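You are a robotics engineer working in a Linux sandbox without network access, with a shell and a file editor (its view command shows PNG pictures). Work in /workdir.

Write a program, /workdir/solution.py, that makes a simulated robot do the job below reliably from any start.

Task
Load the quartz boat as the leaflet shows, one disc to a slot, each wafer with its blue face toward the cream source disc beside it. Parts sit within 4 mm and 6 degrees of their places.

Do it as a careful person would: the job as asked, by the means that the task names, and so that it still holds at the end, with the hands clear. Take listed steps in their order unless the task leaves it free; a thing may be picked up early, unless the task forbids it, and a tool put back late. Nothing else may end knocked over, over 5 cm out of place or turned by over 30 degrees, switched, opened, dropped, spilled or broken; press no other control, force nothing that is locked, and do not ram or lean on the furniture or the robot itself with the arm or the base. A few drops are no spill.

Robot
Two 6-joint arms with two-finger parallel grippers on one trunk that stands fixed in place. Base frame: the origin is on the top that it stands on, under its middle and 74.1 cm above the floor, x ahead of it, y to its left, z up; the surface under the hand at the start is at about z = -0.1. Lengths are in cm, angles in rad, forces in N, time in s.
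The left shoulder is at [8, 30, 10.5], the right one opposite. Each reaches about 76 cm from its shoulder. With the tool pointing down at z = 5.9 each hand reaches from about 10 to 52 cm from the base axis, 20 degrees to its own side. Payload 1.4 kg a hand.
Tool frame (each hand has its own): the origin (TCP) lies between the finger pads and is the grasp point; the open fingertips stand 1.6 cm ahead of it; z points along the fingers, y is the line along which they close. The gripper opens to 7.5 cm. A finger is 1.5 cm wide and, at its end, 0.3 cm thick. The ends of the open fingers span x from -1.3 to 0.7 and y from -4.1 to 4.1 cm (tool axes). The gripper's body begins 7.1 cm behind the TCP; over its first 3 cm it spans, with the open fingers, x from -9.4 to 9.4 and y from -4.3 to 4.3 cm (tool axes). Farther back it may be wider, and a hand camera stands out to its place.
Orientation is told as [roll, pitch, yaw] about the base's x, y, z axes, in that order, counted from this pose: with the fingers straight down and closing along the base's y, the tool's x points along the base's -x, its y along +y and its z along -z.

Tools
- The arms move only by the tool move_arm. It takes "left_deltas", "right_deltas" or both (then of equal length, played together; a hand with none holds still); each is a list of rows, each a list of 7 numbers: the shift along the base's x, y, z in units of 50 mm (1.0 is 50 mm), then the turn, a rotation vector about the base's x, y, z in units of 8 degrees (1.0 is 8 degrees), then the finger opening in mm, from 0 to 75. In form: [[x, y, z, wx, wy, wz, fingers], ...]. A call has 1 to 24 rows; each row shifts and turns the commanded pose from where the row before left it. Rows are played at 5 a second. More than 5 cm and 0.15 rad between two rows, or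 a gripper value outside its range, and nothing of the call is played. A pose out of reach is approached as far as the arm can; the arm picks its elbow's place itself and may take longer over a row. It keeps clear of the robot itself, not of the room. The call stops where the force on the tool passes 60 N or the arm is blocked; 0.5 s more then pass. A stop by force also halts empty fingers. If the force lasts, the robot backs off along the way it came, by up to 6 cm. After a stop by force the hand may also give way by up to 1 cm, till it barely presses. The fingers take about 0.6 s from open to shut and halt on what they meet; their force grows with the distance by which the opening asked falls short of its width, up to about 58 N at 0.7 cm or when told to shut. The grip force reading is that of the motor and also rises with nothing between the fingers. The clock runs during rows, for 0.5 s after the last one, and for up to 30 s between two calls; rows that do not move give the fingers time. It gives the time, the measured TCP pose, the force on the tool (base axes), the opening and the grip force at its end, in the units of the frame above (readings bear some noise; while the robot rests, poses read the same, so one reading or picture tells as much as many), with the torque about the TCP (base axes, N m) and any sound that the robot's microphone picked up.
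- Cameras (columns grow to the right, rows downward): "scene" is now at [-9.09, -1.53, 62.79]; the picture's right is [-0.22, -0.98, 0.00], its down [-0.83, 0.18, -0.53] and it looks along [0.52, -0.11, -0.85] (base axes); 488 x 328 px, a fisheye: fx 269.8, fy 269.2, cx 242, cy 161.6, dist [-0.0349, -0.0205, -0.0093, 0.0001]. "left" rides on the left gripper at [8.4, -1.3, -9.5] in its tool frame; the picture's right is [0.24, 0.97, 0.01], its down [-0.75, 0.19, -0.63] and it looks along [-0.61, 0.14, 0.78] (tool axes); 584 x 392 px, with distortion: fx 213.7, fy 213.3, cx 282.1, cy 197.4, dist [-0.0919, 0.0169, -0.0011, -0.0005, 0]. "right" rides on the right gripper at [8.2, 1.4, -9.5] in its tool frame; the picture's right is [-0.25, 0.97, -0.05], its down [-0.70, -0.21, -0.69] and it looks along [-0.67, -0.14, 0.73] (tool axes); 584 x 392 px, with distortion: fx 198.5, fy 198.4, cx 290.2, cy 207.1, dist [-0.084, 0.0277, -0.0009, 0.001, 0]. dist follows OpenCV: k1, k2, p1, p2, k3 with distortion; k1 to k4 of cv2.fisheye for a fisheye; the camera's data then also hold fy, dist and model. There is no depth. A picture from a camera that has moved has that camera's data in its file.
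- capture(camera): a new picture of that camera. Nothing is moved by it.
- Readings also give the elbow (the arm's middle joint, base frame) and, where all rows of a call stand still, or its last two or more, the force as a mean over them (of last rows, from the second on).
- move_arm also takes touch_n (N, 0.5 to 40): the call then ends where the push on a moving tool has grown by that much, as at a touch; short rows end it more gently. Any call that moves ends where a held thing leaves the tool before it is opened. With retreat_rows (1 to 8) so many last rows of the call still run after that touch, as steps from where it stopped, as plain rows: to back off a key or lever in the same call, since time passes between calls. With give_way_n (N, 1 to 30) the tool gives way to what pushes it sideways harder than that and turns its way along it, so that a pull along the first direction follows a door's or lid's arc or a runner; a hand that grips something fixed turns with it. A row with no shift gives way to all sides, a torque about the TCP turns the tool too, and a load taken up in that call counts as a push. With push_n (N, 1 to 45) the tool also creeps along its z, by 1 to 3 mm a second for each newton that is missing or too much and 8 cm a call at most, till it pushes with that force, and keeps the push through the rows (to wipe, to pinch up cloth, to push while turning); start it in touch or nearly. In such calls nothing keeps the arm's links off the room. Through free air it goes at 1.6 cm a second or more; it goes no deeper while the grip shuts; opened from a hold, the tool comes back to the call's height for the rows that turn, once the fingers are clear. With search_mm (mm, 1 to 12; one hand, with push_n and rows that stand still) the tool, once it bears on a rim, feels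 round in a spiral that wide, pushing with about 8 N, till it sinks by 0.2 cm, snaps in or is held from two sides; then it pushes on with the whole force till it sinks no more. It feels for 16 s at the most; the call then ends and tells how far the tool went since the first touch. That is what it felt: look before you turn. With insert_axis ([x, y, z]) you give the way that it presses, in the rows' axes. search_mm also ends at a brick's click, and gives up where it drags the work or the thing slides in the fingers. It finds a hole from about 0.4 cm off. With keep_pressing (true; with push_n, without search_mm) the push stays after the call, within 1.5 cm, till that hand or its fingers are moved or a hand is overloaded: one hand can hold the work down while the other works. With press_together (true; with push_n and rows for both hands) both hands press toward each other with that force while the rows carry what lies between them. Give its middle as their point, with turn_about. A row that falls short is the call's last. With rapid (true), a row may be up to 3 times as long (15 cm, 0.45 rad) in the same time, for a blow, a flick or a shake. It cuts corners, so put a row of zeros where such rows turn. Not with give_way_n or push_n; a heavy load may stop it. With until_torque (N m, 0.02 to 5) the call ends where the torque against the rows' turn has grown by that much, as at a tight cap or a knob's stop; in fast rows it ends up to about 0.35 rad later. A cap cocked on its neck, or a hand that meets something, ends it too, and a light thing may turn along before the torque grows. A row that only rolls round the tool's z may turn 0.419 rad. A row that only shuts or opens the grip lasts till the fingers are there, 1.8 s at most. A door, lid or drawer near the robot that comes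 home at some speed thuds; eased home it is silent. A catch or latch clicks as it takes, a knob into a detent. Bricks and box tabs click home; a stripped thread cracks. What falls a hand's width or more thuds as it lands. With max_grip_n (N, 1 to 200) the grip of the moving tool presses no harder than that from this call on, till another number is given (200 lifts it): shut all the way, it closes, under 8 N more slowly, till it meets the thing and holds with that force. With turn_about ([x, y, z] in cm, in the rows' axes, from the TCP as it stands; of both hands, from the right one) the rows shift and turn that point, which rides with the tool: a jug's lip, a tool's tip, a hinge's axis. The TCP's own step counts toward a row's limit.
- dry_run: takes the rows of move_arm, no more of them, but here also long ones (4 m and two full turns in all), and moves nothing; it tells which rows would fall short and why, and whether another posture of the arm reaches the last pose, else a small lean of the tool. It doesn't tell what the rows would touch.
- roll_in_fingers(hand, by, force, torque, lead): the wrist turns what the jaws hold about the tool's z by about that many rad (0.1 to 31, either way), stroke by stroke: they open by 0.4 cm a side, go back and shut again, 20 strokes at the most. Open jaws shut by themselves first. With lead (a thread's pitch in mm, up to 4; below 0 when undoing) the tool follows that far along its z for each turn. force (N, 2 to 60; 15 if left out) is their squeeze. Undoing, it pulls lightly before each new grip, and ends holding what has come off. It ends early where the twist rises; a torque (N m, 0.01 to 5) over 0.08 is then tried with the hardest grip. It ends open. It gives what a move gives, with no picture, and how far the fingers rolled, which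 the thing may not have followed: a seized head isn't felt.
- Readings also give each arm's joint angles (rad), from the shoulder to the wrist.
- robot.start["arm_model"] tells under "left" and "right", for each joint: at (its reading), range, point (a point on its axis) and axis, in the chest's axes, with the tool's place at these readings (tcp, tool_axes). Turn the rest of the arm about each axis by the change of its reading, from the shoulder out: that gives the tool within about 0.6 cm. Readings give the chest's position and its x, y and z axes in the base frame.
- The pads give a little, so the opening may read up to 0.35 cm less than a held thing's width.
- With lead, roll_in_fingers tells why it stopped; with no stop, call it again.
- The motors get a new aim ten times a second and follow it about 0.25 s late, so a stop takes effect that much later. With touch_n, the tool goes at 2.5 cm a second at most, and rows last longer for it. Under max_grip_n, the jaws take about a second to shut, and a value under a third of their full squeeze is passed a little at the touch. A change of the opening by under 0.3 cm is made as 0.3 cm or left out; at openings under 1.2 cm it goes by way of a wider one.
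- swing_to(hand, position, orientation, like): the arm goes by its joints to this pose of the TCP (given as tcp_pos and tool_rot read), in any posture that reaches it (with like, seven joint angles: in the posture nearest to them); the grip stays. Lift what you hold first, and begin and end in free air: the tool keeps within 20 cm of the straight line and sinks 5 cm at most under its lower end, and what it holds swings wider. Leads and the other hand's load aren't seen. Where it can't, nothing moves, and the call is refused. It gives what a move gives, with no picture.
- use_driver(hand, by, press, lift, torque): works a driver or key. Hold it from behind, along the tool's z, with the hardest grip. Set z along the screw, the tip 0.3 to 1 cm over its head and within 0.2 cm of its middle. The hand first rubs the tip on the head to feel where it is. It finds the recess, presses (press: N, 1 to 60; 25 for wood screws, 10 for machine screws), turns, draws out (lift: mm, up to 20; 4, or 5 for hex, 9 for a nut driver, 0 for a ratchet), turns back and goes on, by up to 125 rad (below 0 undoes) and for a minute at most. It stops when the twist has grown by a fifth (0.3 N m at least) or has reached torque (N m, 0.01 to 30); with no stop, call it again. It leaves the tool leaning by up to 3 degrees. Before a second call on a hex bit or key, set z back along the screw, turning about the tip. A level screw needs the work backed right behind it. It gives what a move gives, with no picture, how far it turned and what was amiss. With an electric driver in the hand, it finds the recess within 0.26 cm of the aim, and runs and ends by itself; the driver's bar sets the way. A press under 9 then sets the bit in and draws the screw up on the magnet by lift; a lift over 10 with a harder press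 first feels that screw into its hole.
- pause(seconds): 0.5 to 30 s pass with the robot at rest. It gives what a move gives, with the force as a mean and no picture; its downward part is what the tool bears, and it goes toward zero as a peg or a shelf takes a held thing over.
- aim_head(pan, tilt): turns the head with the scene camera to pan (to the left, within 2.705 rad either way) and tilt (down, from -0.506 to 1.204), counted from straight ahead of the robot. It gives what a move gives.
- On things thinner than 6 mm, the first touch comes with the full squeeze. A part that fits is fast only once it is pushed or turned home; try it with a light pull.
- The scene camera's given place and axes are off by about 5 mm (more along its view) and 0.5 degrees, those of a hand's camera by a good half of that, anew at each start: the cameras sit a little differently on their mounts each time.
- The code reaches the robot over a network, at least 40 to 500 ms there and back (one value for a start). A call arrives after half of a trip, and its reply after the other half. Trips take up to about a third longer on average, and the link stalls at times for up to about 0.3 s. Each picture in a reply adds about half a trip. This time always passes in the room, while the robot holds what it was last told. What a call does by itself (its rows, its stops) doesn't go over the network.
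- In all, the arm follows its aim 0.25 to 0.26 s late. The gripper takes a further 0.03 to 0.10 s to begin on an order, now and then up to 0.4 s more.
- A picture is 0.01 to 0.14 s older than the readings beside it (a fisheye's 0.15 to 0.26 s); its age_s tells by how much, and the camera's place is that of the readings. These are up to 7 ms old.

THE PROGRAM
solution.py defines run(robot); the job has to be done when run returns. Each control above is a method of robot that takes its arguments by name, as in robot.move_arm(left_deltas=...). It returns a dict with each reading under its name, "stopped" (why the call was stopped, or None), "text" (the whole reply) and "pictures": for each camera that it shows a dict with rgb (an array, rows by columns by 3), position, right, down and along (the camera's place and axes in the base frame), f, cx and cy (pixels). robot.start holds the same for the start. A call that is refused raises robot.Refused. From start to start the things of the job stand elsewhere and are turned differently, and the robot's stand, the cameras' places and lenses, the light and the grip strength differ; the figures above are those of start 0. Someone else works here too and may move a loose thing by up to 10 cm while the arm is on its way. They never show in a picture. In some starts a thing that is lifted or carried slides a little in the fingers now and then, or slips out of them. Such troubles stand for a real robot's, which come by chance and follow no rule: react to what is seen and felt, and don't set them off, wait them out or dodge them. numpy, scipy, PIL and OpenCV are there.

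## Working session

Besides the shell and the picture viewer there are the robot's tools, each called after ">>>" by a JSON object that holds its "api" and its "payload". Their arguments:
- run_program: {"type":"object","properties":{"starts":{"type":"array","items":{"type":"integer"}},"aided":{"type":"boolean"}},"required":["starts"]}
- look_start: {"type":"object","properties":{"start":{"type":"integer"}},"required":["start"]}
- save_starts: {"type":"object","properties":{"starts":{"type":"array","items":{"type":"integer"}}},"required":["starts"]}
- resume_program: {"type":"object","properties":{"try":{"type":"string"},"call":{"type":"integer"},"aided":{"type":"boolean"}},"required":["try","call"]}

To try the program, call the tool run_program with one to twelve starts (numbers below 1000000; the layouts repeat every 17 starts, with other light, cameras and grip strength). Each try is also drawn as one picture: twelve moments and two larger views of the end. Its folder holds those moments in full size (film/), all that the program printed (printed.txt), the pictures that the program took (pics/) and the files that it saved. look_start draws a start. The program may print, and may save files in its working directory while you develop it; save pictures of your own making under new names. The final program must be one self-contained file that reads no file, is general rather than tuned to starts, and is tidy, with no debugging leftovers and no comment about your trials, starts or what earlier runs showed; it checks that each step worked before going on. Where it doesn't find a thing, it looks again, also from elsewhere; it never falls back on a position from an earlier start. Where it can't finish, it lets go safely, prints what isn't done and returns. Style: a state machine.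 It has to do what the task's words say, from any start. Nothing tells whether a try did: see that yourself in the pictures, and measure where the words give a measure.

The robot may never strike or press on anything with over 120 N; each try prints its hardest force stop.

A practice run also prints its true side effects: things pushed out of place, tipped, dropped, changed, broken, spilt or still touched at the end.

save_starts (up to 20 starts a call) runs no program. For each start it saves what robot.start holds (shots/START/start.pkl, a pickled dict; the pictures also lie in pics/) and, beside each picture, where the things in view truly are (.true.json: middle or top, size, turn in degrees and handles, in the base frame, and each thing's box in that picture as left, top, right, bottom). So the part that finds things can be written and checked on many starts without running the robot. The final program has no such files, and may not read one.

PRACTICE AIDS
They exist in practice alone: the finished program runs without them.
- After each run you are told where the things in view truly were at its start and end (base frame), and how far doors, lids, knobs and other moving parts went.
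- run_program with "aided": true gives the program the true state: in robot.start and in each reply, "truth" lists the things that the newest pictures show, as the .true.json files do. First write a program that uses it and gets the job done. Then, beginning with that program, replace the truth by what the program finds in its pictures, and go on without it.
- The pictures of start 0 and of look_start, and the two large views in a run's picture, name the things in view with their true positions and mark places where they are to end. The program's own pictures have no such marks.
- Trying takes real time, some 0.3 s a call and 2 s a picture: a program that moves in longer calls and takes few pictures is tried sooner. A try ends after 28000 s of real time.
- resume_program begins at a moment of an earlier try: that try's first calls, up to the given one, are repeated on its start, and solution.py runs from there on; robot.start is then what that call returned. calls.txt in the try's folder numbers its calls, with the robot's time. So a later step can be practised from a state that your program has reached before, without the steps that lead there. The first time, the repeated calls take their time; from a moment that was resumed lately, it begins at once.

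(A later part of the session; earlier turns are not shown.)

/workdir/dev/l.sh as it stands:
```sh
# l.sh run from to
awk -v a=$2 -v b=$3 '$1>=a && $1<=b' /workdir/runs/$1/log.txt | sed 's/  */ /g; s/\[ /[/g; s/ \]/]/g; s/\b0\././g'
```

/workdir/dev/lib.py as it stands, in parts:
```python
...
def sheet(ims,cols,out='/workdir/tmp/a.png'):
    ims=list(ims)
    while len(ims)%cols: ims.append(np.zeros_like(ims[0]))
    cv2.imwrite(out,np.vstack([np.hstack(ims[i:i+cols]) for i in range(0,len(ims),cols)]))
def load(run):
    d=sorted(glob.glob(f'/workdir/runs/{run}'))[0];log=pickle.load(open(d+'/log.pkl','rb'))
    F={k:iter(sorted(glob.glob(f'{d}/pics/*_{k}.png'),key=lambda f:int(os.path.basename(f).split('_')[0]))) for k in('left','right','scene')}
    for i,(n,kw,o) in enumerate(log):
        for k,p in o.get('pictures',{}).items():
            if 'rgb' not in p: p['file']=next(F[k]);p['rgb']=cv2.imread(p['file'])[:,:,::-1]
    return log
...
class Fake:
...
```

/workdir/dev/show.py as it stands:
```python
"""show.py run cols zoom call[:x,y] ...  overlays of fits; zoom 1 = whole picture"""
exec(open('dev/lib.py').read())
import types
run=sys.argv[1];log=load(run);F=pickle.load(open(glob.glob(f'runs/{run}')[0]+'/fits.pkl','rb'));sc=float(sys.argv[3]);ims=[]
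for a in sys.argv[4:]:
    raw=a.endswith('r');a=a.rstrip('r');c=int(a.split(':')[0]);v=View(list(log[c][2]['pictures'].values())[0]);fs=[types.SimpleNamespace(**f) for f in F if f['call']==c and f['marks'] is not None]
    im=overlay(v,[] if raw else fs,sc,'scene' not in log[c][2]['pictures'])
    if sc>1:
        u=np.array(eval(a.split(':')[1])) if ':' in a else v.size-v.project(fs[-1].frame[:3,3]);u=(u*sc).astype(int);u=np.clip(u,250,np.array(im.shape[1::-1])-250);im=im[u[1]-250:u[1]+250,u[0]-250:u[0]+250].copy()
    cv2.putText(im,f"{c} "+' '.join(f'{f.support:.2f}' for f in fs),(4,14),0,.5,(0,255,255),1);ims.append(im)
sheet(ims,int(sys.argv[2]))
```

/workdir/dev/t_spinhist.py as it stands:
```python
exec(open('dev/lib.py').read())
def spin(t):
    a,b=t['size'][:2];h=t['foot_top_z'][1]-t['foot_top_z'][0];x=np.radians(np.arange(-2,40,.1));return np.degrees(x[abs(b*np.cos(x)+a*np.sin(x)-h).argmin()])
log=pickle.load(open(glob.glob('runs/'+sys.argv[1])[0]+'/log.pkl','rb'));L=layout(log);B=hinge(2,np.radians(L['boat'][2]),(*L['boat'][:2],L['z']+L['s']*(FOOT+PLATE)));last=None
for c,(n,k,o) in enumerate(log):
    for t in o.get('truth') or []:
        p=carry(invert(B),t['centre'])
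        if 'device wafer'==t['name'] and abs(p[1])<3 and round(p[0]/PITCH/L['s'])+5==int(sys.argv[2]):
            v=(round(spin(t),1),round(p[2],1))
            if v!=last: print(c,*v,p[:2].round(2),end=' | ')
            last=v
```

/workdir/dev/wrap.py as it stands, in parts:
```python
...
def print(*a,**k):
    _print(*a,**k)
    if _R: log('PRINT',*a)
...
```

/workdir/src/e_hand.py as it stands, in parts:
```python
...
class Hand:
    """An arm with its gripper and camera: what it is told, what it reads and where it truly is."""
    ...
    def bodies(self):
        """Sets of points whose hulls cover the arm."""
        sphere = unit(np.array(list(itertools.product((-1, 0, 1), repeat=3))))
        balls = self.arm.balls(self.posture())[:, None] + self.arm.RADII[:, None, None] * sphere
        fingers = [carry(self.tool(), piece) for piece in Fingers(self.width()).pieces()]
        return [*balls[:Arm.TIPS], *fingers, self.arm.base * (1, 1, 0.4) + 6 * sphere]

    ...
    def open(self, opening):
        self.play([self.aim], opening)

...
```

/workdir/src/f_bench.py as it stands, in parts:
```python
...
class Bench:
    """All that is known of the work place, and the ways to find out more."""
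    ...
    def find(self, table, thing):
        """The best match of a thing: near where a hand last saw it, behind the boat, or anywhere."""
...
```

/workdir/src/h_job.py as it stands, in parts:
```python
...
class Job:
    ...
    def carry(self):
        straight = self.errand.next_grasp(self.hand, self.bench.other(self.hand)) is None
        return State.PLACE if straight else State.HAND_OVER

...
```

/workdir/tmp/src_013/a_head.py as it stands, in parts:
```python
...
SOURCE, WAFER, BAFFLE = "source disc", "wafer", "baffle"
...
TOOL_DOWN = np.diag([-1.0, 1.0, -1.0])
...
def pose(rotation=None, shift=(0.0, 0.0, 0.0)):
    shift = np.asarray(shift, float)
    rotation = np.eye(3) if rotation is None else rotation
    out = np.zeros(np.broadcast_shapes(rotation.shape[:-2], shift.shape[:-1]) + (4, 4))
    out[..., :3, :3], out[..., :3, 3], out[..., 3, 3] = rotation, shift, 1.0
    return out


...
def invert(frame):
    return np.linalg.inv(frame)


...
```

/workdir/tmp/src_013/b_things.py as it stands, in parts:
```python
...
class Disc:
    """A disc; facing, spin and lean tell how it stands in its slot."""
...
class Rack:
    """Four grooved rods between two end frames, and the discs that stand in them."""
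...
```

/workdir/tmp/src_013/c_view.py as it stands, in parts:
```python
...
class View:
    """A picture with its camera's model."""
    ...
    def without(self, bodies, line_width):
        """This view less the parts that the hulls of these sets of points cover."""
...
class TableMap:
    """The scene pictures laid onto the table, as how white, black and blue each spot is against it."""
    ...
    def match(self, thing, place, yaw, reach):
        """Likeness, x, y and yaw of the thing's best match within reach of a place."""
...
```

```bash
cd /workdir && export OMP_NUM_THREADS=1 OPENBLAS_NUM_THREADS=1 && sh dev/l.sh 017_start5 343 362 | cut -c1-120; sed -n '542,548p' runs/017_start5/calls.txt | cut -c1-150; rm -f tmp/a.png; python dev/show.py 017_start5 3 2 357 359 361
```

```text
346 fit l wafer 57 .85 m 48 chi .8 [. -.09 .04 .04 .08 -.11] sd [3.18 .2 .17]
349 fit l wafer 65 .90 m 58 chi 1.0 [-.01 .22 -.2 .01 .05 -.09] sd [3.19 .2 .16]
349 grip [.05 . .12 . -.03 .06] w .09 .8
349 == CARRY
349 grip [.05 . .12 . -.03 .06] w .09 .8
349 PRINT INJECT boat [-4.3 -4.75 -.14]
349 == PLACE left 79 ('white cassette', 0) -> 1
352 fit l boat 22 .17 m 3 chi .9 [.12 -.06 .12 -.03 .12 .07]
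352 fit l boat 26 .20 m 2 chi 1.8 [.06 .01 1.52 -.27 .3 .02]
352 fit l wafer 63 .88 m 55 chi .2 [-.01 .07 -.01 . -.02 .01] sd [3.2 .19 .16]
353 fit r boat 1 .01 m 0 chi .1 [.01 .01 -. -.01 .01 .]
353 fit r boat 2 .02 m -0 chi .4 [.02 .04 -.03 -.09 .03 .02]
353 fit r wafer 119 .95 m 111 chi 1.3 [-.62 -.05 .04 -.09 -.12 -.2] sd [.89 .01 .01]
353 PRINT Setback in PLACE: the boat is not where it was
353 == RECOVER
355 !! None [('heard', 'thud')]
357 fit l wafer 36 .49 m 14 chi 1.9 [.06 .35 .51 -.03 -.03 -.09] sd [2.5 .19 .16]
359 fit l wafer 10 .14 m 1 chi .4 [.02 .02 .02 -.01 . .07] sd [2.52 .2 .17]
359 fit l wafer 10 .14 m 1 chi .4 [.02 .02 .02 -.01 . .07] sd [2.52 .2 .17]
359 fit l wafer 10 .14 m -5 chi 2.6 [-.94 .27 -.17 -.04 -.64 .53] sd [3.81 .25 .2]
361 fit l wafer 13 .18 m 1 chi 1.1 [.04 .24 -.06 -.02 .01 .17] sd [2.54 .2 .18]
361 fit l wafer 13 .18 m 1 chi 1.1 [.04 .24 -.06 -.02 .01 .17] sd [2.54 .2 .18]
361 fit l wafer 13 .18 m 1 chi 1.0 [.44 .2 -.09 -.02 -.06 .3] sd [3.83 .25 .22]
361 PRINT The wafer is no longer in the left hand.
361 == LOCATE
542 1329.4 s move_arm
543 1330.4 s move_arm
544 1332.4 s move_arm
545 1335.6 s move_arm
546 1340.0 s move_arm
547 1343.3 s move_arm
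548 1343.6 s capture
```

View /workdir/tmp/a.png

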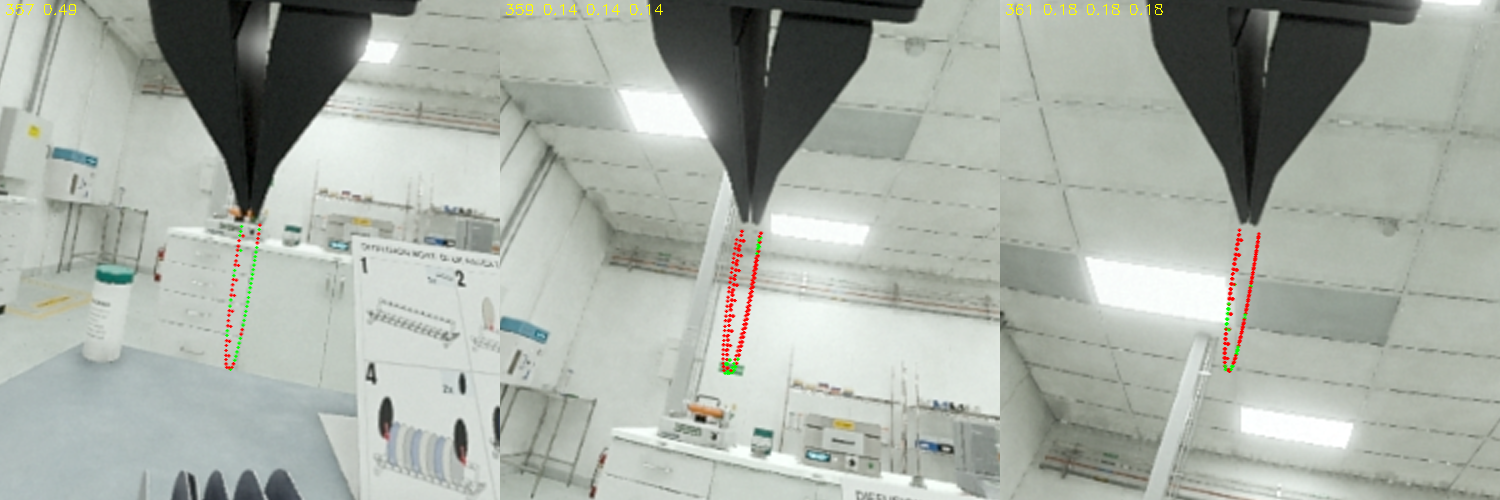

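```bash
cd /workdir && export OMP_NUM_THREADS=1 OPENBLAS_NUM_THREADS=1 && python - <<'E'
exec(open('dev/lib.py').read())
log=pickle.load(open('runs/017_start5/log.pkl','rb'))
for c in list(range(341,360))+[362,363,365,367,369,372]:
    n,k,o=log[c];T=pose(Rotation.from_euler('xyz',o['left_tool_rot']).as_matrix()@TOOL_DOWN,o['left_tcp_pos']) if 'left_tool_rot' in o else None
    W=[t for t in o.get('truth') or [] if t['name']=='device wafer' and not(abs(t['centre'][2]-4.9)<.2 and t['centre'][1]<35)]
    print(c,n,{a:(len(b),b[-1][-1]) if 'deltas' in a else b for a,b in k.items()},o.get('clock'),o.get('left_width'),o.get('left_grasp_force'),o.get('left_tcp_pos'),[(t['centre'],t['tilt'],carry(invert(T),t['centre']).round(2) if T is not None else 0) for t in W])
print(log[355][2]['text'][:300])
E
```

```text
341 move_arm {'left_deltas': (1, 12.0)} 864.7 1.22 0.1 [30.92, 35.3, 8.58] [([33.2, 36.0, 4.9], 90, array([ 0.11, -0.21,  4.38]))]
342 capture {'camera': 'left'} None None None None [([33.2, 36.0, 4.9], 90, 0)]
343 move_arm {'left_deltas': (3, 0.0), 'max_grip_n': 25.0} 871.7 0.09 0.5 [30.93, 35.28, 8.57] [([33.2, 36.0, 4.9], 90, array([ 0.1 , -0.18,  4.37]))]
344 move_arm {'left_deltas': (3, 0.0), 'max_grip_n': 200.0} 873.1 0.09 0.1 [30.93, 35.28, 8.57] [([33.2, 36.0, 4.9], 90, array([ 0.1 , -0.18,  4.37]))]
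345 move_arm {'left_deltas': (11, 0.0)} 876.1 0.09 0.4 [30.97, 35.34, 11.44] [([33.2, 36.1, 7.6], 90, array([ 0.21, -0.15,  4.5 ]))]
346 capture {'camera': 'left'} None None None None [([33.2, 36.1, 7.6], 90, 0)]
347 move_arm {'left_deltas': (7, 0.0)} 878.8 0.09 0.6 [31.01, 35.22, 14.69] [([33.2, 36.0, 10.8], 90, array([ 0.31, -0.12,  4.52]))]
348 move_arm {'left_deltas': (9, 0.0)} 881.4 0.09 0.8 [31.12, 35.27, 20.58] [([33.3, 36.1, 16.8], 90, array([ 0.23, -0.08,  4.44]))]
349 capture {'camera': 'left'} None None None None [([33.4, 36.1, 16.8], 90, 0)]
350 move_arm {'left_deltas': (20, 0.0)} 886.9 0.09 0.5 [31.66, 1.14, 21.6] [([33.9, 0.7, 17.5], 90, array([ 0.53, -0.05,  4.66]))]
351 move_arm {'right_deltas': (23, 12.0)} 892.4 0.09 0.2 [31.68, 1.15, 21.58] [([33.9, 0.7, 17.5], 90, array([ 0.53, -0.06,  4.64]))]
352 capture {'camera': 'left'} None None None None [([33.9, 0.7, 17.5], 90, 0)]
353 capture {'camera': 'right'} None None None None [([33.9, 0.7, 17.5], 90, 0)]
354 move_arm {'right_deltas': (23, 12.0)} 899.5 0.09 0.4 [31.67, 1.15, 21.59] [([33.9, 0.7, 17.5], 90, array([ 0.53, -0.06,  4.65]))]
355 move_arm {'left_deltas': (19, 0.0)} 904.1 0.09 0.0 [34.55, 30.5, 45.33] [([34.5, 31.8, 5.2], 92, array([ 38.68,   2.04, -10.57]))]
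356 move_arm {'left_deltas': (13, 0.0)} 907.4 0.09 0.0 [26.99, 30.59, 25.65] [([34.5, 31.8, 5.2], 92, array([12.14,  0.99, 18.1 ]))]
357 capture {'camera': 'left'} None None None None [([34.5, 31.8, 5.2], 92, 0)]
358 move_arm {'left_deltas': (7, 0.0)} 910.2 0.09 0.1 [32.91, 30.48, 34.44] [([34.5, 31.8, 5.2], 92, array([28.44,  1.45,  6.96]))]
359 capture {'camera': 'left'} None None None None [([34.5, 31.8, 5.2], 92, 0)]
362 aim_head {'pan': 0.55, 'tilt': 0.98} 915.4 0.09 0.1 [34.53, 30.61, 45.11] [([34.5, 31.8, 5.2], 92, array([ 38.55,   1.75, -10.24]))]
363 capture {'camera': 'scene'} None None None None [([34.5, 31.8, 5.2], 92, 0)]
365 capture {'camera': 'scene'} None None None None [([34.5, 31.8, 5.2], 92, 0)]
367 capture {'camera': 'scene'} None None None None [([34.5, 31.8, 5.2], 92, 0)]
369 move_arm {'left_deltas': (2, 12.0)} 927.8 1.19 0.0 [32.38, 6.41, 18.38] [([34.5, 31.8, 5.2], 92, array([-23.79,  16.02,  -0.27]))]
372 move_arm {'left_deltas': (4, 12.0)} 935.8 1.19 0.1 [36.13, 5.68, 19.32] [([34.5, 31.8, 5.2], 92, array([29.29,  4.13, -3.09]))]
clock: 904.1
left_tcp_pos: [34.55, 30.5, 45.33]
left_tool_rot: [-3.072, -1.304, 3.094]
left_wrist_force: [-0.2, -1.4, 0.7]
left_ft_torque: [-0.02, 0.01, -0.01]
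left_width: 0.09
left_grasp_force: 0.0
left_joint angles: [-0.014, -0.787, 0.0, 2.004, 0.087, 1.581, 0.016]
left_elbow: [-10.7, 29.8, 29.1]
```

```bash
cd /workdir && export OMP_NUM_THREADS=1 OPENBLAS_NUM_THREADS=1 && cat > dev/grips2.py <<'E'
import pickle,glob,sys
for d in sorted(sum((glob.glob('runs/'+a) for a in sys.argv[1:]),[])):
    log=pickle.load(open(d+'/log.pkl','rb'));S={'left':[],'right':[]}
    for c,(n,k,o) in enumerate(log):
        if 'max_grip_n' in k:
            h='left' if 'left_deltas' in k else 'right'
            if o[h+'_width']<.13 or o[h+'_grasp_force']<15: S[h].append(('>' if k['max_grip_n']>100 and 'max_grip_n' in log[c-1][1] else ' ')+f"{o[h+'_width']*100:.0f}/{o[h+'_grasp_force']:.0f}")
    print(d[5:],*[h[0]+':'+''.join(v) for h,v in S.items()])
E
python dev/grips2.py '012*' '013*' '015*' '016*' '017*'
```

```text
012_start114 l: 0/58 10/5 7/8 7/9 0/58 10/2 3/30 0/58 3/46 r: 10/58 3/39 3/44 3/42
012_start131 l: 0/59 0/58 4/40 0/58 0/45 8/2 0/44 0/58 4/31 r: 11/24 4/39 4/38 4/43
012_start47 l: 10/0 0/45 3/18 7/12 7/11 7/12 r: 10/33 10/40 3/38 3/43 0/44
012_start62 l: 9/3 3/23 6/15 6/18 0/55 r: 12/29 12/28 12/28 3/38 3/38 0/40 9/1
013_start34 l: 6/14>6/14 0/58 0/41 2/39 0/42 8/3>8/3 2/34 8/1>8/0 0/48 0/46 r: 8/58 8/58 0/51 2/38 2/41 2/41 8/8>8/8 6/10>6/10
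013_start35 l: 0/57 3/32 3/37 3/41 r: 10/57 10/57 3/38 3/28 0/57 0/45 10/3>10/4 3/36 10/1>10/1 0/57 10/4>10/4
013_start36 l: 11/34 0/52 4/36 0/52 0/52 0/52 4/36 0/52 4/35 0/52 r: 4/28 8/16>8/17 8/8>8/8
013_start37 l: 10/53 3/42 6/6>6/7 6/8>6/8 10/1>10/2 6/6>6/6 0/53 10/3>10/3 0/49 r: 3/44 3/27 3/42
013_start38 l: 8/8>8/8 8/8>8/8 8/9>8/10 8/10>8/10 6/11>6/11 6/12>6/12 2/38 r: 2/38 4/26 2/39
013_start39 l: 8/3>8/3 8/7>8/8 0/52 3/21 0/57 8/4>8/4 r: 11/57 11/37 3/39 3/40 3/32
013_start47 l: 10/1>10/1 7/3>7/3 7/7>7/6 7/6>7/6 0/53 7/9>7/10 r: 10/40 3/37 0/44 0/44
013_start62 l: 9/3>9/3 9/6>9/7 9/7>9/7 6/9>6/8 6/10>6/10 r: 12/29 12/29 12/29 0/37 0/38 3/41 9/2>9/1 9/6>9/6
015_start34 l: 6/14>6/14 0/58 0/41 8/3>8/2 0/49 8/2>8/2 8/6>8/7 0/58 8/4>8/4 r: 8/58 8/58 8/59 0/50 2/32 0/43 2/41 2/42 0/43 0/44
015_start35 l: 0/57 3/34 3/41 3/28 r: 10/57 3/27 3/40 10/2>10/2 3/36 0/57 0/45 10/2>10/2 7/7>7/6 10/2>10/2
015_start36 l: 11/34 4/28 0/52 4/36 4/18 0/46 11/1>11/1 8/5>8/5 8/8>8/7 r: 4/27 8/7>8/7 4/26
015_start37 l: 3/28 6/4>6/4 6/8>6/8 3/39 0/53 0/43 0/53 0/42 r: 3/36 3/40 3/40
016_start10 l: 12/25 0/58 7/4>7/5 7/8>7/8 0/36 10/1>10/1 0/46 r: 0/58 0/46
016_start15 l: 6/7>6/8 6/10>6/10 0/58 0/58 3/48 0/58 0/47 0/58 r: 3/39 3/42 3/35
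016_start5 l: 9/0>9/0 7/6>7/6 0/0>0/0 2/39 9/2>9/2 7/6>7/7 r: 4/25 2/38
016_start6 l: 7/5>7/3 7/7>7/7 10/4>10/3 0/45 0/60 r: 3/41 0/46 0/46
017_start10 l: 12/25 0/58 7/5>7/4 10/0>10/0 7/4>7/3 0/49 7/4>7/4 r: 2/40 0/42
017_start15 l: 9/8>9/8 0/58 9/5>9/5 0/54 9/3>9/4 9/8>9/8 0/56 9/3>9/4 r: 3/38 3/27 3/23
017_start5 l: 9/0>9/0 7/7>7/6 5/48 r: 5/41
017_start7 l: 11/50 0/51 7/2>7/3 4/37 4/30 4/29 r:
```

```bash
cd /workdir && export OMP_NUM_THREADS=1 OPENBLAS_NUM_THREADS=1 && grep -h 'max_grip_n' runs/00[2-6]*/solution.py | sort | uniq -c; python - <<'E'
import pickle,glob
for d in ['runs/013_start47','runs/013_start38']:
    log=pickle.load(open(d+'/log.pkl','rb'));n0=0
    for c,(n,k,o) in enumerate(log):
        if k.get('max_grip_n')==25 and 'left_deltas' in k and n0<4:
            n0+=1;print(d[5:],c,[(x[2].get('clock'),x[2].get('left_width'),x[2].get('left_grasp_force')) for x in log[c-2:c+7] if 'clock' in x[2]])
E
```

```text
      9         self.play([self.aim] * 3, 0.0, max_grip_n=GRIP_FORCE)
013_start47 209 [(438.9, 1.23, 0.1), (445.6, 0.1, 0.8), (446.8, 0.1, 0.8), (449.7, 0.1, 0.6), (452.1, 0.1, 1.4), (454.5, 0.1, 1.9)]
013_start47 251 [(499.3, 1.19, 0.1), (505.9, 0.07, 2.9), (507.1, 0.07, 3.4), (509.8, 0.07, 2.8), (512.2, 0.07, 2.8), (514.7, 0.07, 3.1)]
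013_start47 295 [(564.2, 1.19, 0.1), (566.3, 0.07, 6.7), (567.5, 0.07, 6.3), (570.4, 0.07, 6.6), (572.8, 0.07, 7.2), (575.1, 0.07, 7.6)]
013_start47 339 [(623.5, 1.15, 0.2), (625.5, 0.07, 5.9), (626.7, 0.07, 5.9), (629.6, 0.07, 5.6), (632.0, 0.07, 6.7), (634.2, 0.07, 6.1)]
013_start38 202 [(492.1, 1.18, 0.0), (499.5, 0.08, 7.6), (501.1, 0.08, 7.7), (504.3, 0.08, 8.0), (507.5, 0.08, 8.0), (509.5, 0.08, 8.2)]
013_start38 245 [(578.6, 1.18, 0.0), (586.2, 0.08, 7.6), (587.8, 0.08, 7.8), (591.0, 0.08, 7.9), (594.4, 0.08, 7.7), (596.8, 0.08, 7.5)]
013_start38 303 [(703.7, 1.18, 0.0), (706.5, 0.08, 9.4), (708.1, 0.08, 9.5), (711.1, 0.08, 9.3), (714.5, 0.08, 9.2), (717.2, 0.08, 9.3)]
013_start38 360 [(821.3, 1.18, 0.0), (824.3, 0.08, 9.7), (825.9, 0.08, 9.9), (829.1, 0.08, 10.1), (832.4, 0.08, 9.7), (835.2, 0.08, 10.0)]
```

```bash
cd /workdir && export OMP_NUM_THREADS=1 OPENBLAS_NUM_THREADS=1 && sh dev/l.sh 017_start5 434 434 | grep 'rec whit' | cut -c1-110;  sh dev/l.sh 017_start5 490 541 | grep -v 'fit . boat' | cut -c1-100 | sed -n '1,8p;20,48p'; sh dev/l.sh 017_start5 627 636 | grep -v ' rec '| cut -c1-250
```

```text
434 rec whit 0 None .04 .07 .05 -1:.55/.02 1:.84/.04 1:.79/.05 
434 rec whit 1 ('w', 1) .81/.9 .86/.1 .97/-.7 -1:.55/.02 1:.16/.71 spin -.2
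434 rec whit 2 ('w', 1) .79/.2 .72/.8 .66/-3.8 -1:.23/.10 1:.17/.74 spin -.9
434 rec whit 3 ('w', 1) .86/.0 .98/-.5 .78/-.0 -1:.21/.08 1:.18/.75 spin -.2
434 rec whit 4 ('w', 1) .85/1.2 .98/.7 .83/-1.1 1:.21/.71 -1:.24/.09 spin -.1
434 rec whit 5 ('w', 1) .88/1.2 1.00/-.2 .75/-.1 -1:.24/.09 1:.50/.52 -1:.22/.09 spin -.1
492 fit l wafer 59 .84 m 49 chi 1.1 [-.02 .1 -.48 .02 -.02 -.02] sd [3.18 .23 .11]
495 fit l wafer 60 .82 m 49 chi .7 [-.04 .05 -.18 .01 -.01 -.08] sd [3.19 .22 .11]
495 grip [.28 .06 .34 .02 -.01 .] w .05 47.3
495 == CARRY
495 grip [.28 .06 .34 .02 -.01 .] w .05 47.3
495 == HAND_OVER left 82 ('white cassette', 2) -> 6
498 fit l wafer 62 .85 m 52 chi .5 [.01 .09 -.11 . .03 -.01] sd [3.2 .22 .11]
499 r off [.05 2.42] [-.36 .07 -.23 -.15 -.02 2.42] lag .18 F 1
510 == CARRY
510 grip [.19 .03 -.4 .01 .04 .07] w .05 41.2
510 == PLACE right 61 ('white cassette', 2) -> 6
516 fit r wafer 68 .77 m 50 chi 1.6 [-. .17 .43 . .16 .11] sd [3.2 .16 .07]
517 fit l wafer 75 .70 m 51 chi 1.4 [.49 -.05 -.06 -.02 .19 .04] sd [1.4 .01 .01]
517 fit l wafer 77 .71 m 54 chi .8 [.57 -.02 -.01 -.02 .19 .04] sd [1.58 .01 .01]
518 r off [.07 1.37] [.15 -.14 .12 1. .05 .93] lag .20 F 1
519 r off [.11 .06] [.18 -.03 .11 -.06 -.1 .] lag .22 F 3
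520 r off [.01 .08] [.08 -.03 .04 -.02 . -.08] lag .21 F 1
521 fit r wafer 63 .86 m 54 chi .5 [-. .01 .18 . -. .04] sd [2.71 .14 .07]
522 fit l wafer 44 .70 m 13 chi 4.2 [-1.68 -.08 -.01 .01 -.2 .23] sd [.9 .01 .02]
522 fit l wafer 45 .73 m 27 chi 2.4 [-8.13 -.01 .09 .03 -.18 .26] sd [1.29 .01 .02]
522 r off [.08 .74] [.25 8.16 .3 .45 -.06 -.07] lag .21 F 1
523 r off [.35 .23] [-.53 .03 .04 -.11 .31 -.2] lag .47 F 2
524 r off [.1 .11] [-.25 -.27 .01 .05 .09 -.09] lag .44 F 0
526 fit r wafer 68 .78 m 52 chi 1.1 [.04 .05 .09 -.01 .23 -.15] sd [2.66 .13 .07]
527 fit l wafer 46 .75 m 34 chi 1.1 [-1.09 .01 .09 .02 .01 .02] sd [.91 .01 .02]
527 fit l wafer 56 .93 m 51 chi 1.2 [-3.37 -.05 .15 .02 .03 .06] sd [1.23 .01 .02]
527 r off [.08 .24] [-.09 3.15 .03 .13 .07 -.03] lag .41 F 3
527 r off [.07 1.19] [-.09 3.15 .03 .86 .07 .65] lag .41 F 3
528 r off [.05 .26] [.2 .58 -.01 .15 .04 .19] lag .40 F 3
529 r off [.07 .14] [.17 .29 .1 .04 -.05 .12] lag .36 F 3
530 fit r wafer 53 .75 m 38 chi 1.2 [.07 -.08 -.08 -.01 .19 -.18] sd [2.63 .13 .09]
531 fit l wafer 36 .72 m 25 chi 1.0 [-.93 .05 .06 .01 -. -.03] sd [1.08 .01 .02]
531 fit l wafer 37 .76 m 26 chi 1.4 [-3.58 .09 .06 .02 -. -.05] sd [2.31 .02 .02]
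531 r off [.11 .18] [.22 1.14 .11 .04 -.1 .13] lag .36 F 3
531 r off [.11 .66] [.22 1.14 .11 .39 -.1 .49] lag .36 F 3
532 r off [.05 .35] [-.19 .44 -.01 .29 -.04 .16] lag .40 F 2
533 r off [.1 .33] [.05 .33 -.32 .3 -.08 .1] lag .54 F 3
627 fit l white cassette 106 .83 m 86 chi 1.6 [-.08 .22 -.29 .01 -.03 -.01]
627 PRINT The discs in the racks are not all that the leaflet shows.
627 grip [-.28 -10.48 -.87 .81 .03 -.04] w .05 41.7
627 {'boat': array([46.07, -4.2 , -93.9]), 'blue cassette': array([32.01, -34.81, -125.67]), 'white cassette': array([35.2 , 30.84, -70.33]), 'leaflet': array([77.62, -31.28, -97.34])} .9433769659470592 -.8436376882558653
627 == CHOOSE
627 grip [-.28 -10.48 -.87 .81 .03 -.04] w .05 41.7
627 == CARRY
627 grip [-.28 -10.48 -.87 .81 .03 -.04] w .05 41.7
627 == PLACE right 61 ('white cassette', 2) -> 9
631 fit r boat 70 .57 m 38 chi 1.5 [-.23 -.14 .03 .07 -.09 -.2]
631 fit r boat 71 .55 m 38 chi 1.1 [-.03 -. .3 .02 .27 -.05]
631 fit r wafer 75 .82 m 60 chi 1.3 [.21 -.1 -.17 -. .15 -.26] sd [2.59 .11 .07]
632 fit l boat 90 .71 m 62 chi 1.6 [-.25 .08 .01 -.07 -.16 -.17]
632 fit l boat 102 .80 m 81 chi 1.2 [-.08 .03 -.04 -.29 -.18 -.05]
632 fit l wafer 57 .71 m 37 chi 1.8 [.35 -.02 .11 .12 .13 -.02] sd [1.19 .03 .02]
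632 fit l wafer 71 .89 m 60 chi 1.8 [-.07 .04 .24 .21 .18 -.02] sd [2.44 .03 .02]
633 r off [.26 1.46] [-.07 .04 .22 .91 .24 1.14] lag .30 F 1
634 r off [.05 .06] [-. .02 .31 -.03 .03 -.04] lag .37 F 0
635 fit r boat 84 .39 m 29 chi 2.0 [-.27 -.12 .25 .01 -.04 -.22]
635 fit r boat 82 .38 m 28 chi 1.9 [-.27 -.08 .32 .02 -.05 -.21]
635 fit r wafer 60 .69 m 40 chi 1.0 [-. -.16 -.23 -. -.12 -.11] sd [3.36 .12 .09]
636 fit l boat 66 .78 m 51 chi .3 [-.01 . -.03 -.01 -.01 -.]
636 fit l boat 67 .79 m 53 chi .2 [-. .01 -.08 -.04 -.01 -.]
636 fit l wafer 38 .93 m 31 chi 2.1 [-2.4 -.19 -.16 -. -.1 .25] sd [2.05 .03 .04]
636 PRINT Setback in PLACE: the boat is not where it was
636 == RECOVER
```

```bash
cd /workdir && export OMP_NUM_THREADS=1 OPENBLAS_NUM_THREADS=1 && rm -f tmp/a.png; python dev/show.py 017_start5 3 1 517 522 531 631 635 636; python dev/t_spinhist.py 017_start5 6 | cut -c1-900
```

```text
512 0.0 11.9 [ 2.15 -0.57] | 512 28.8 12.1 [ 2.14 -0.37] | 513 0.6 11.5 [ 2.35 -0.46] | 513 28.8 11.8 [ 2.24 -0.26] | 514 0.6 11.5 [ 2.35 -0.46] | 514 28.8 11.8 [ 2.24 -0.26] | 515 0.6 11.5 [ 2.35 -0.46] | 515 28.8 11.8 [ 2.24 -0.26] | 516 0.6 11.5 [ 2.35 -0.46] | 516 28.8 11.8 [ 2.24 -0.26] | 517 0.6 11.5 [ 2.35 -0.46] | 517 28.8 11.8 [ 2.24 -0.26] | 518 1.2 2.7 [ 2.32 -0.06] | 518 28.8 2.9 [2.21 0.14] | 519 1.2 1.3 [2.11 0.13] | 519 28.8 1.5 [2.1  0.33] | 520 1.2 1.2 [2.11 0.13] | 520 30.3 1.5 [2.1  0.33] | 521 1.2 1.2 [2.11 0.13] | 521 30.3 1.5 [2.1  0.33] | 522 1.2 1.2 [2.11 0.13] | 522 30.3 1.5 [2.1  0.33] | 523 7.9 0.9 [ 2.53 -0.15] | 523 21.4 1.1 [2.41 0.15] | 524 7.9 1.1 [ 2.32 -0.06] | 524 21.4 1.3 [2.21 0.14] | 525 7.9 1.1 [ 2.32 -0.06] | 525 21.4 1.3 [2.21 0.14] | 526 7.9 1.1 [ 2.32 -0.06] | 526 21.4 1.3 [2.21 0.14] | 527 7.9 1.1 [ 2.32 -0.06] | 527 21.4 1.3 [2.21 0.14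] | 528 
```

View /workdir/tmp/a.png

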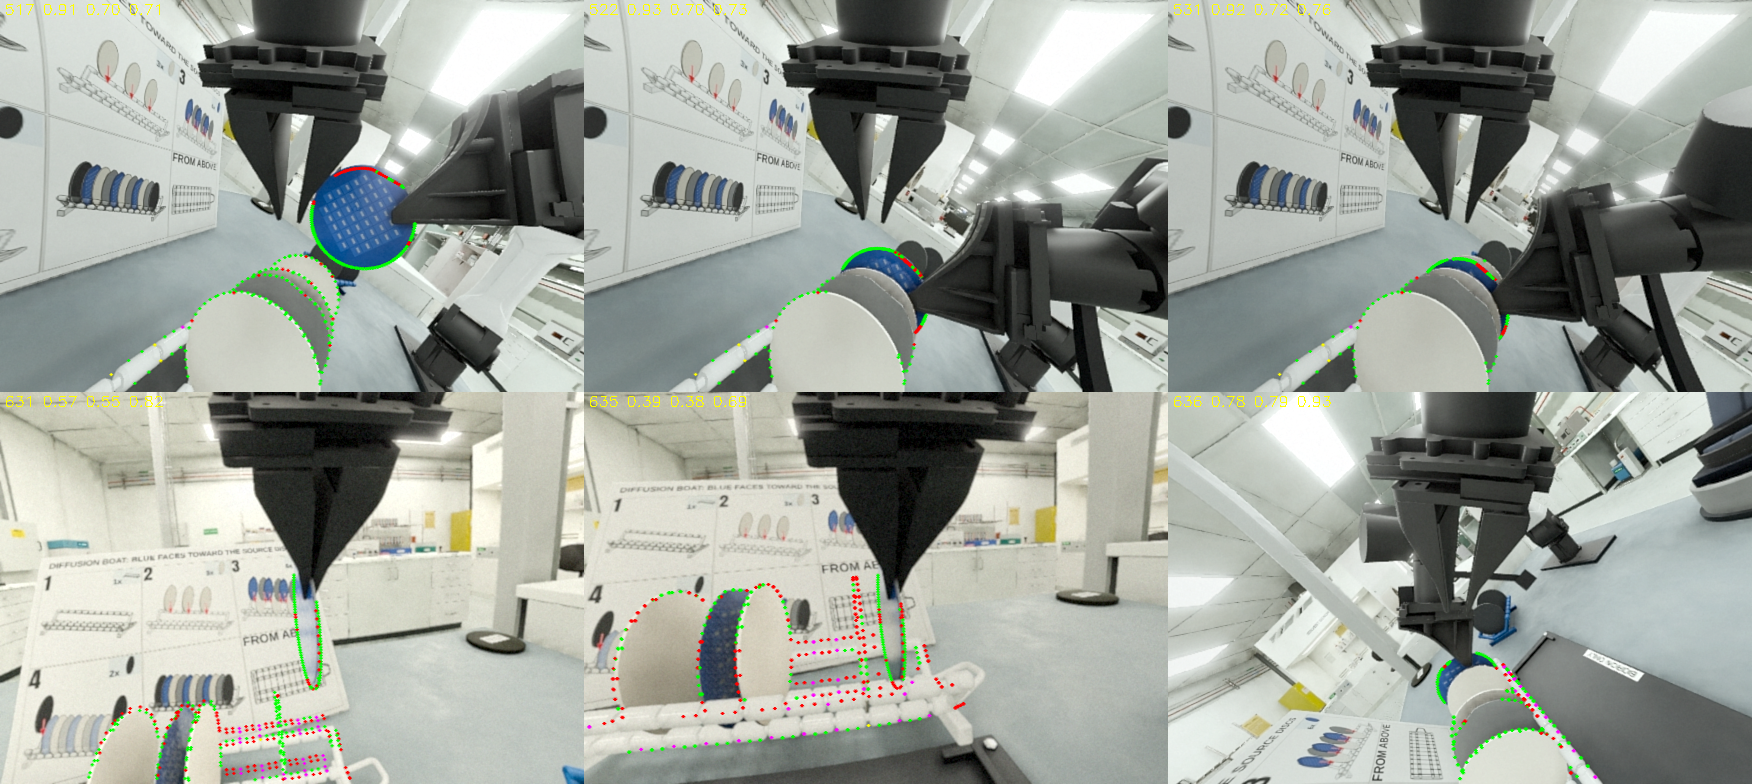

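```bash
cd /workdir && export OMP_NUM_THREADS=1 OPENBLAS_NUM_THREADS=1 && grep '!!' runs/017_start15/log.txt | cut -c1-250; grep -A1 '== LOCATE' runs/017_start5/log.txt | grep boat | sed 's/array//g; s/  */ /g' | cut -c1-170; cat dev/t_refind.py | head -30
```

```text
718 !! None [('left hand out of reach, approached as far as the arm can', "row 21 (row 21: the arm would meet the robot's body; short by 0.5 cm and 0.0 rad)"), ('the right upper arm leant on something, up to 10 N', '')]
719 !! None [('the right upper arm leant on something, up to 8 N', '')]
10 {'boat': ([ 35.5 , -3. , -92.01]), 'blue cassette': ([ 31.5 , -34. , -118.01]), 'white cassette': ([ 34.5 , 30.5 , -68.01]), 'leaflet': ([ 53.64, -0.62, -82.01])} 0.98
173 {'boat': ([ 36.13, -2.75, -93.34]), 'blue cassette': ([ 31.86, -34.27, -117.82]), 'white cassette': ([ 34.67, 30.83, -68.58]), 'leaflet': ([ 54.68, -1.31, -81.34])} 0
302 {'boat': ([ 36.15, -2.78, -93.4 ]), 'blue cassette': ([ 32.29, -34.46, -123.82]), 'white cassette': ([ 34.76, 30.87, -68.49]), 'leaflet': ([ 54.71, -1.36, -81.39])} 0
367 {'boat': ([ 35.87, -3.02, -91.54]), 'blue cassette': ([ 31.79, -34.42, -117.82]), 'white cassette': ([ 34.58, 30.84, -70.49]), 'leaflet': ([ 54.59, -1. , -81.54])} 0.
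exec(open('dev/lib.py').read())
import re
ims=[]
for run,until,fills in [('012_start47',226,('..S..S..S..','B...B','WWWWWW')),('012_start47',427,('..S..SW.SW.','B...B','..WWWW')),('012_start47',627,('.WS.WSWWSW.','B...B','.....W')),('011_start12',669,('BWSWWSWWSWB','.....','......'))]:
    log=load(run);B=Bench(Fake(log));cs=[c for c in range(until+1) if log[c][1].get('camera')=='scene'][-3:]
    l=[l for l in open(glob.glob(f'runs/{run}')[0]+'/log.txt') if "{'boat" in l][1];P=eval(l[l.index('{'):l.index('}')+1],{'array':np.array});s,z=map(float,l.split()[-2:])
    for h in B.hands: h.joints=Hand.REST
    views=[View(log[c][2]['pictures']['scene']) for c in cs];views=[v.without([carry(invert(v.frame),b) for h in B.hands for b in h.bodies()],5) for v in views]
    T=TableMap(views,z,s);ims.append((T.image[40:160,80:260]*255).astype(np.uint8))
    for r,f in zip(B.racks,fills): r.discs=[{'S':Disc(SOURCE),'W':Disc(WAFER),'B':Disc(BAFFLE)}.get(k) for k in f]
    for t in(B.boat,B.leaflet,*B.cassettes):
        p=P[t.name]/[1,1,57.3];here=T.match(t,p[:2],p[2],2.5);best=T.find(t,[p[:2]],p[2]+np.radians(np.arange(-40,41,10)))
        T.erase(t,np.array(here[1:3]),here[3]);nxt=T.find(t,[p[:2]],p[2]+np.radians(np.arange(-40,41,10)))
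        print(t.name[:4],f'{here[0]:.2f} {best[0]:.2f}',((best[1:]-p)*[1,1,57.3]).round(0),f'next {nxt[0]:.2f}',end=' | ')
    print()
sheet([cv2.resize(i,None,fx=2,fy=2) for i in ims],4)
```

```bash
cd /workdir && export OMP_NUM_THREADS=1 OPENBLAS_NUM_THREADS=1 && cat > dev/t_ref2.py <<'E'
exec(open('dev/lib.py').read())
log=load('017_start5');B=Bench(Fake(log));cs=[c for c in range(556,600) if log[c][1].get('camera')=='scene'][:3]
for h in B.hands: h.joints=Hand.REST
views=[View(log[c][2]['pictures']['scene']) for c in cs];views=[v.without([carry(invert(v.frame),b) for h in B.hands for b in h.bodies()],5) for v in views]
T=TableMap(views,-.85,.94);im=cv2.resize((T.image[40:190,100:260]*255).astype(np.uint8)[::-1,::-1],(350,328));sheet([np.hstack([views[2].picture['rgb'][...,::-1],im])],1)
st=Rack.strokes
for fill in('..S.WS..S..','...........'):
  B.boat.discs=[{'S':Disc(SOURCE),'W':Disc(WAFER)}.get(k) for k in fill]
  for mat in(1,0):
    Rack.strokes=st if mat else lambda s,e:list(st(s,e))[1:]
    print(fill,mat,np.array(T.find(B.boat,[(36.4,-2.7)],np.radians(-93+np.arange(-40,41,10))))*[1,1,1,57.3],[np.array(T.match(B.boat,np.array(p),np.radians(-93),1.5))[:3] for p in((45.7,-3.5),(36.4,-2.7))])
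E
rm -f tmp/a.png; python dev/t_ref2.py
```

```text
..S.WS..S.. 1 [  0.48  45.4   -3.7  -93.01] [array([ 0.48, 45.7 , -3.5 ]), array([ 0.4, 36.9, -3.2])]
..S.WS..S.. 0 [   0.42   26.9     5.8  -139.01] [array([ 0.2, 46.2, -2. ]), array([ 0.14, 36.9 , -3.2 ])]
........... 1 [  0.54  45.4   -3.7  -93.01] [array([ 0.55, 45.2 , -3.5 ]), array([ 0.46, 36.9 , -3.2 ])]
........... 0 [  0.52  45.4   -3.7  -93.01] [array([ 0.52, 45.7 , -3.5 ]), array([ 0.26, 36.9 , -3.2 ])]
```

View /workdir/tmp/a.png

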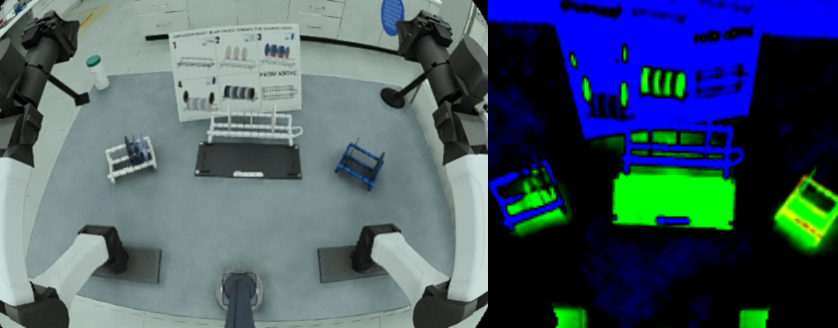

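```bash
cd /workdir && export OMP_NUM_THREADS=1 OPENBLAS_NUM_THREADS=1 && python - <<'E'
exec(open('dev/lib.py').read())
log=pickle.load(open('runs/017_start5/log.pkl','rb'))
for c in range(537,549):
    n,k,o=log[c];T=o.get('truth') or []
    print(c,n,{a:len(b) if 'deltas' in a else b for a,b in k.items()},o.get('left_tcp_pos'),o.get('right_tcp_pos'),o.get('right_wrist_force'),[(t['centre'],t['tilt'],t['foot_top_z']) for t in T if t['name']=='quartz boat'],[t['centre'] for t in T if t['name']=='device wafer' and t['centre'][1]<-3][:1],[x for x in o if 'leant' in x or 'heard' in x])
E
```

```text
537 move_arm {'right_deltas': 1} [40.58, 1.19, 15.71] [33.12, -4.09, 9.29] [-1.7, 0.6, 2.9] [([36.4, -4.3, 2.2], 0, [-0.2, 4.6])] [[36.2, -4.8, 5.8]] []
538 move_arm {'right_deltas': 1} [40.58, 1.19, 15.71] [33.13, -4.09, 9.25] [-0.2, 0.1, 4.2] [([36.4, -4.3, 2.2], 0, [-0.2, 4.6])] [[36.3, -4.8, 5.7]] []
539 move_arm {'right_deltas': 1} [40.58, 1.19, 15.71] [33.19, -4.1, 9.27] [-1.3, 2.5, 5.0] [([36.4, -4.3, 2.2], 0, [-0.2, 4.6])] [[36.3, -4.8, 5.7]] []
540 capture {'camera': 'right'} None None None [([36.4, -4.3, 2.2], 0, [-0.2, 4.6])] [[36.3, -4.8, 5.7]] []
541 capture {'camera': 'left'} None None None [([36.4, -4.3, 2.2], 0, [-0.2, 4.6])] [[36.3, -4.8, 5.7]] []
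542 move_arm {'left_deltas': 24} [34.7, 30.22, 45.09] [33.2, -4.1, 9.26] [-1.9, -0.4, 3.5] [([36.4, -4.3, 2.2], 0, [-0.2, 4.6])] [[36.3, -4.8, 5.7]] []
543 move_arm {'left_deltas': 1} [34.44, 30.49, 45.31] [33.2, -4.1, 9.26] [-3.2, -0.6, 4.7] [([36.4, -4.3, 2.2], 0, [-0.2, 4.6])] [[36.3, -4.8, 5.7]] []
544 move_arm {'right_deltas': 6} [34.4, 30.44, 45.33] [32.94, -4.21, 10.29] [-0.2, -0.8, -2.1] [([36.1, -4.4, 2.5], 4, [-0.3, 5.2])] [[35.9, -4.9, 6.6]] []
545 move_arm {'right_deltas': 12} [34.4, 30.44, 45.33] [32.9, -4.35, 20.78] [-0.4, -0.7, -1.4] [([45.6, -5.0, 2.1], 10, [-1.1, 5.4])] [[35.9, -5.0, 17.2]] []
546 move_arm {'right_deltas': 18} [34.4, 30.44, 45.33] [34.11, -29.58, 45.8] [0.3, 1.6, 0.6] [] [[38.8, -29.6, 45.8]] []
547 move_arm {'right_deltas': 13} [34.4, 30.44, 45.33] [27.1, -29.62, 25.98] [0.0, -1.4, -0.6] [([45.6, -5.0, 2.1], 10, [-1.1, 5.4])] [[30.4, -29.8, 22.6]] []
548 capture {'camera': 'right'} None None None [([45.6, -5.0, 2.1], 10, [-1.1, 5.4])] [[30.4, -29.8, 22.6]] []
```

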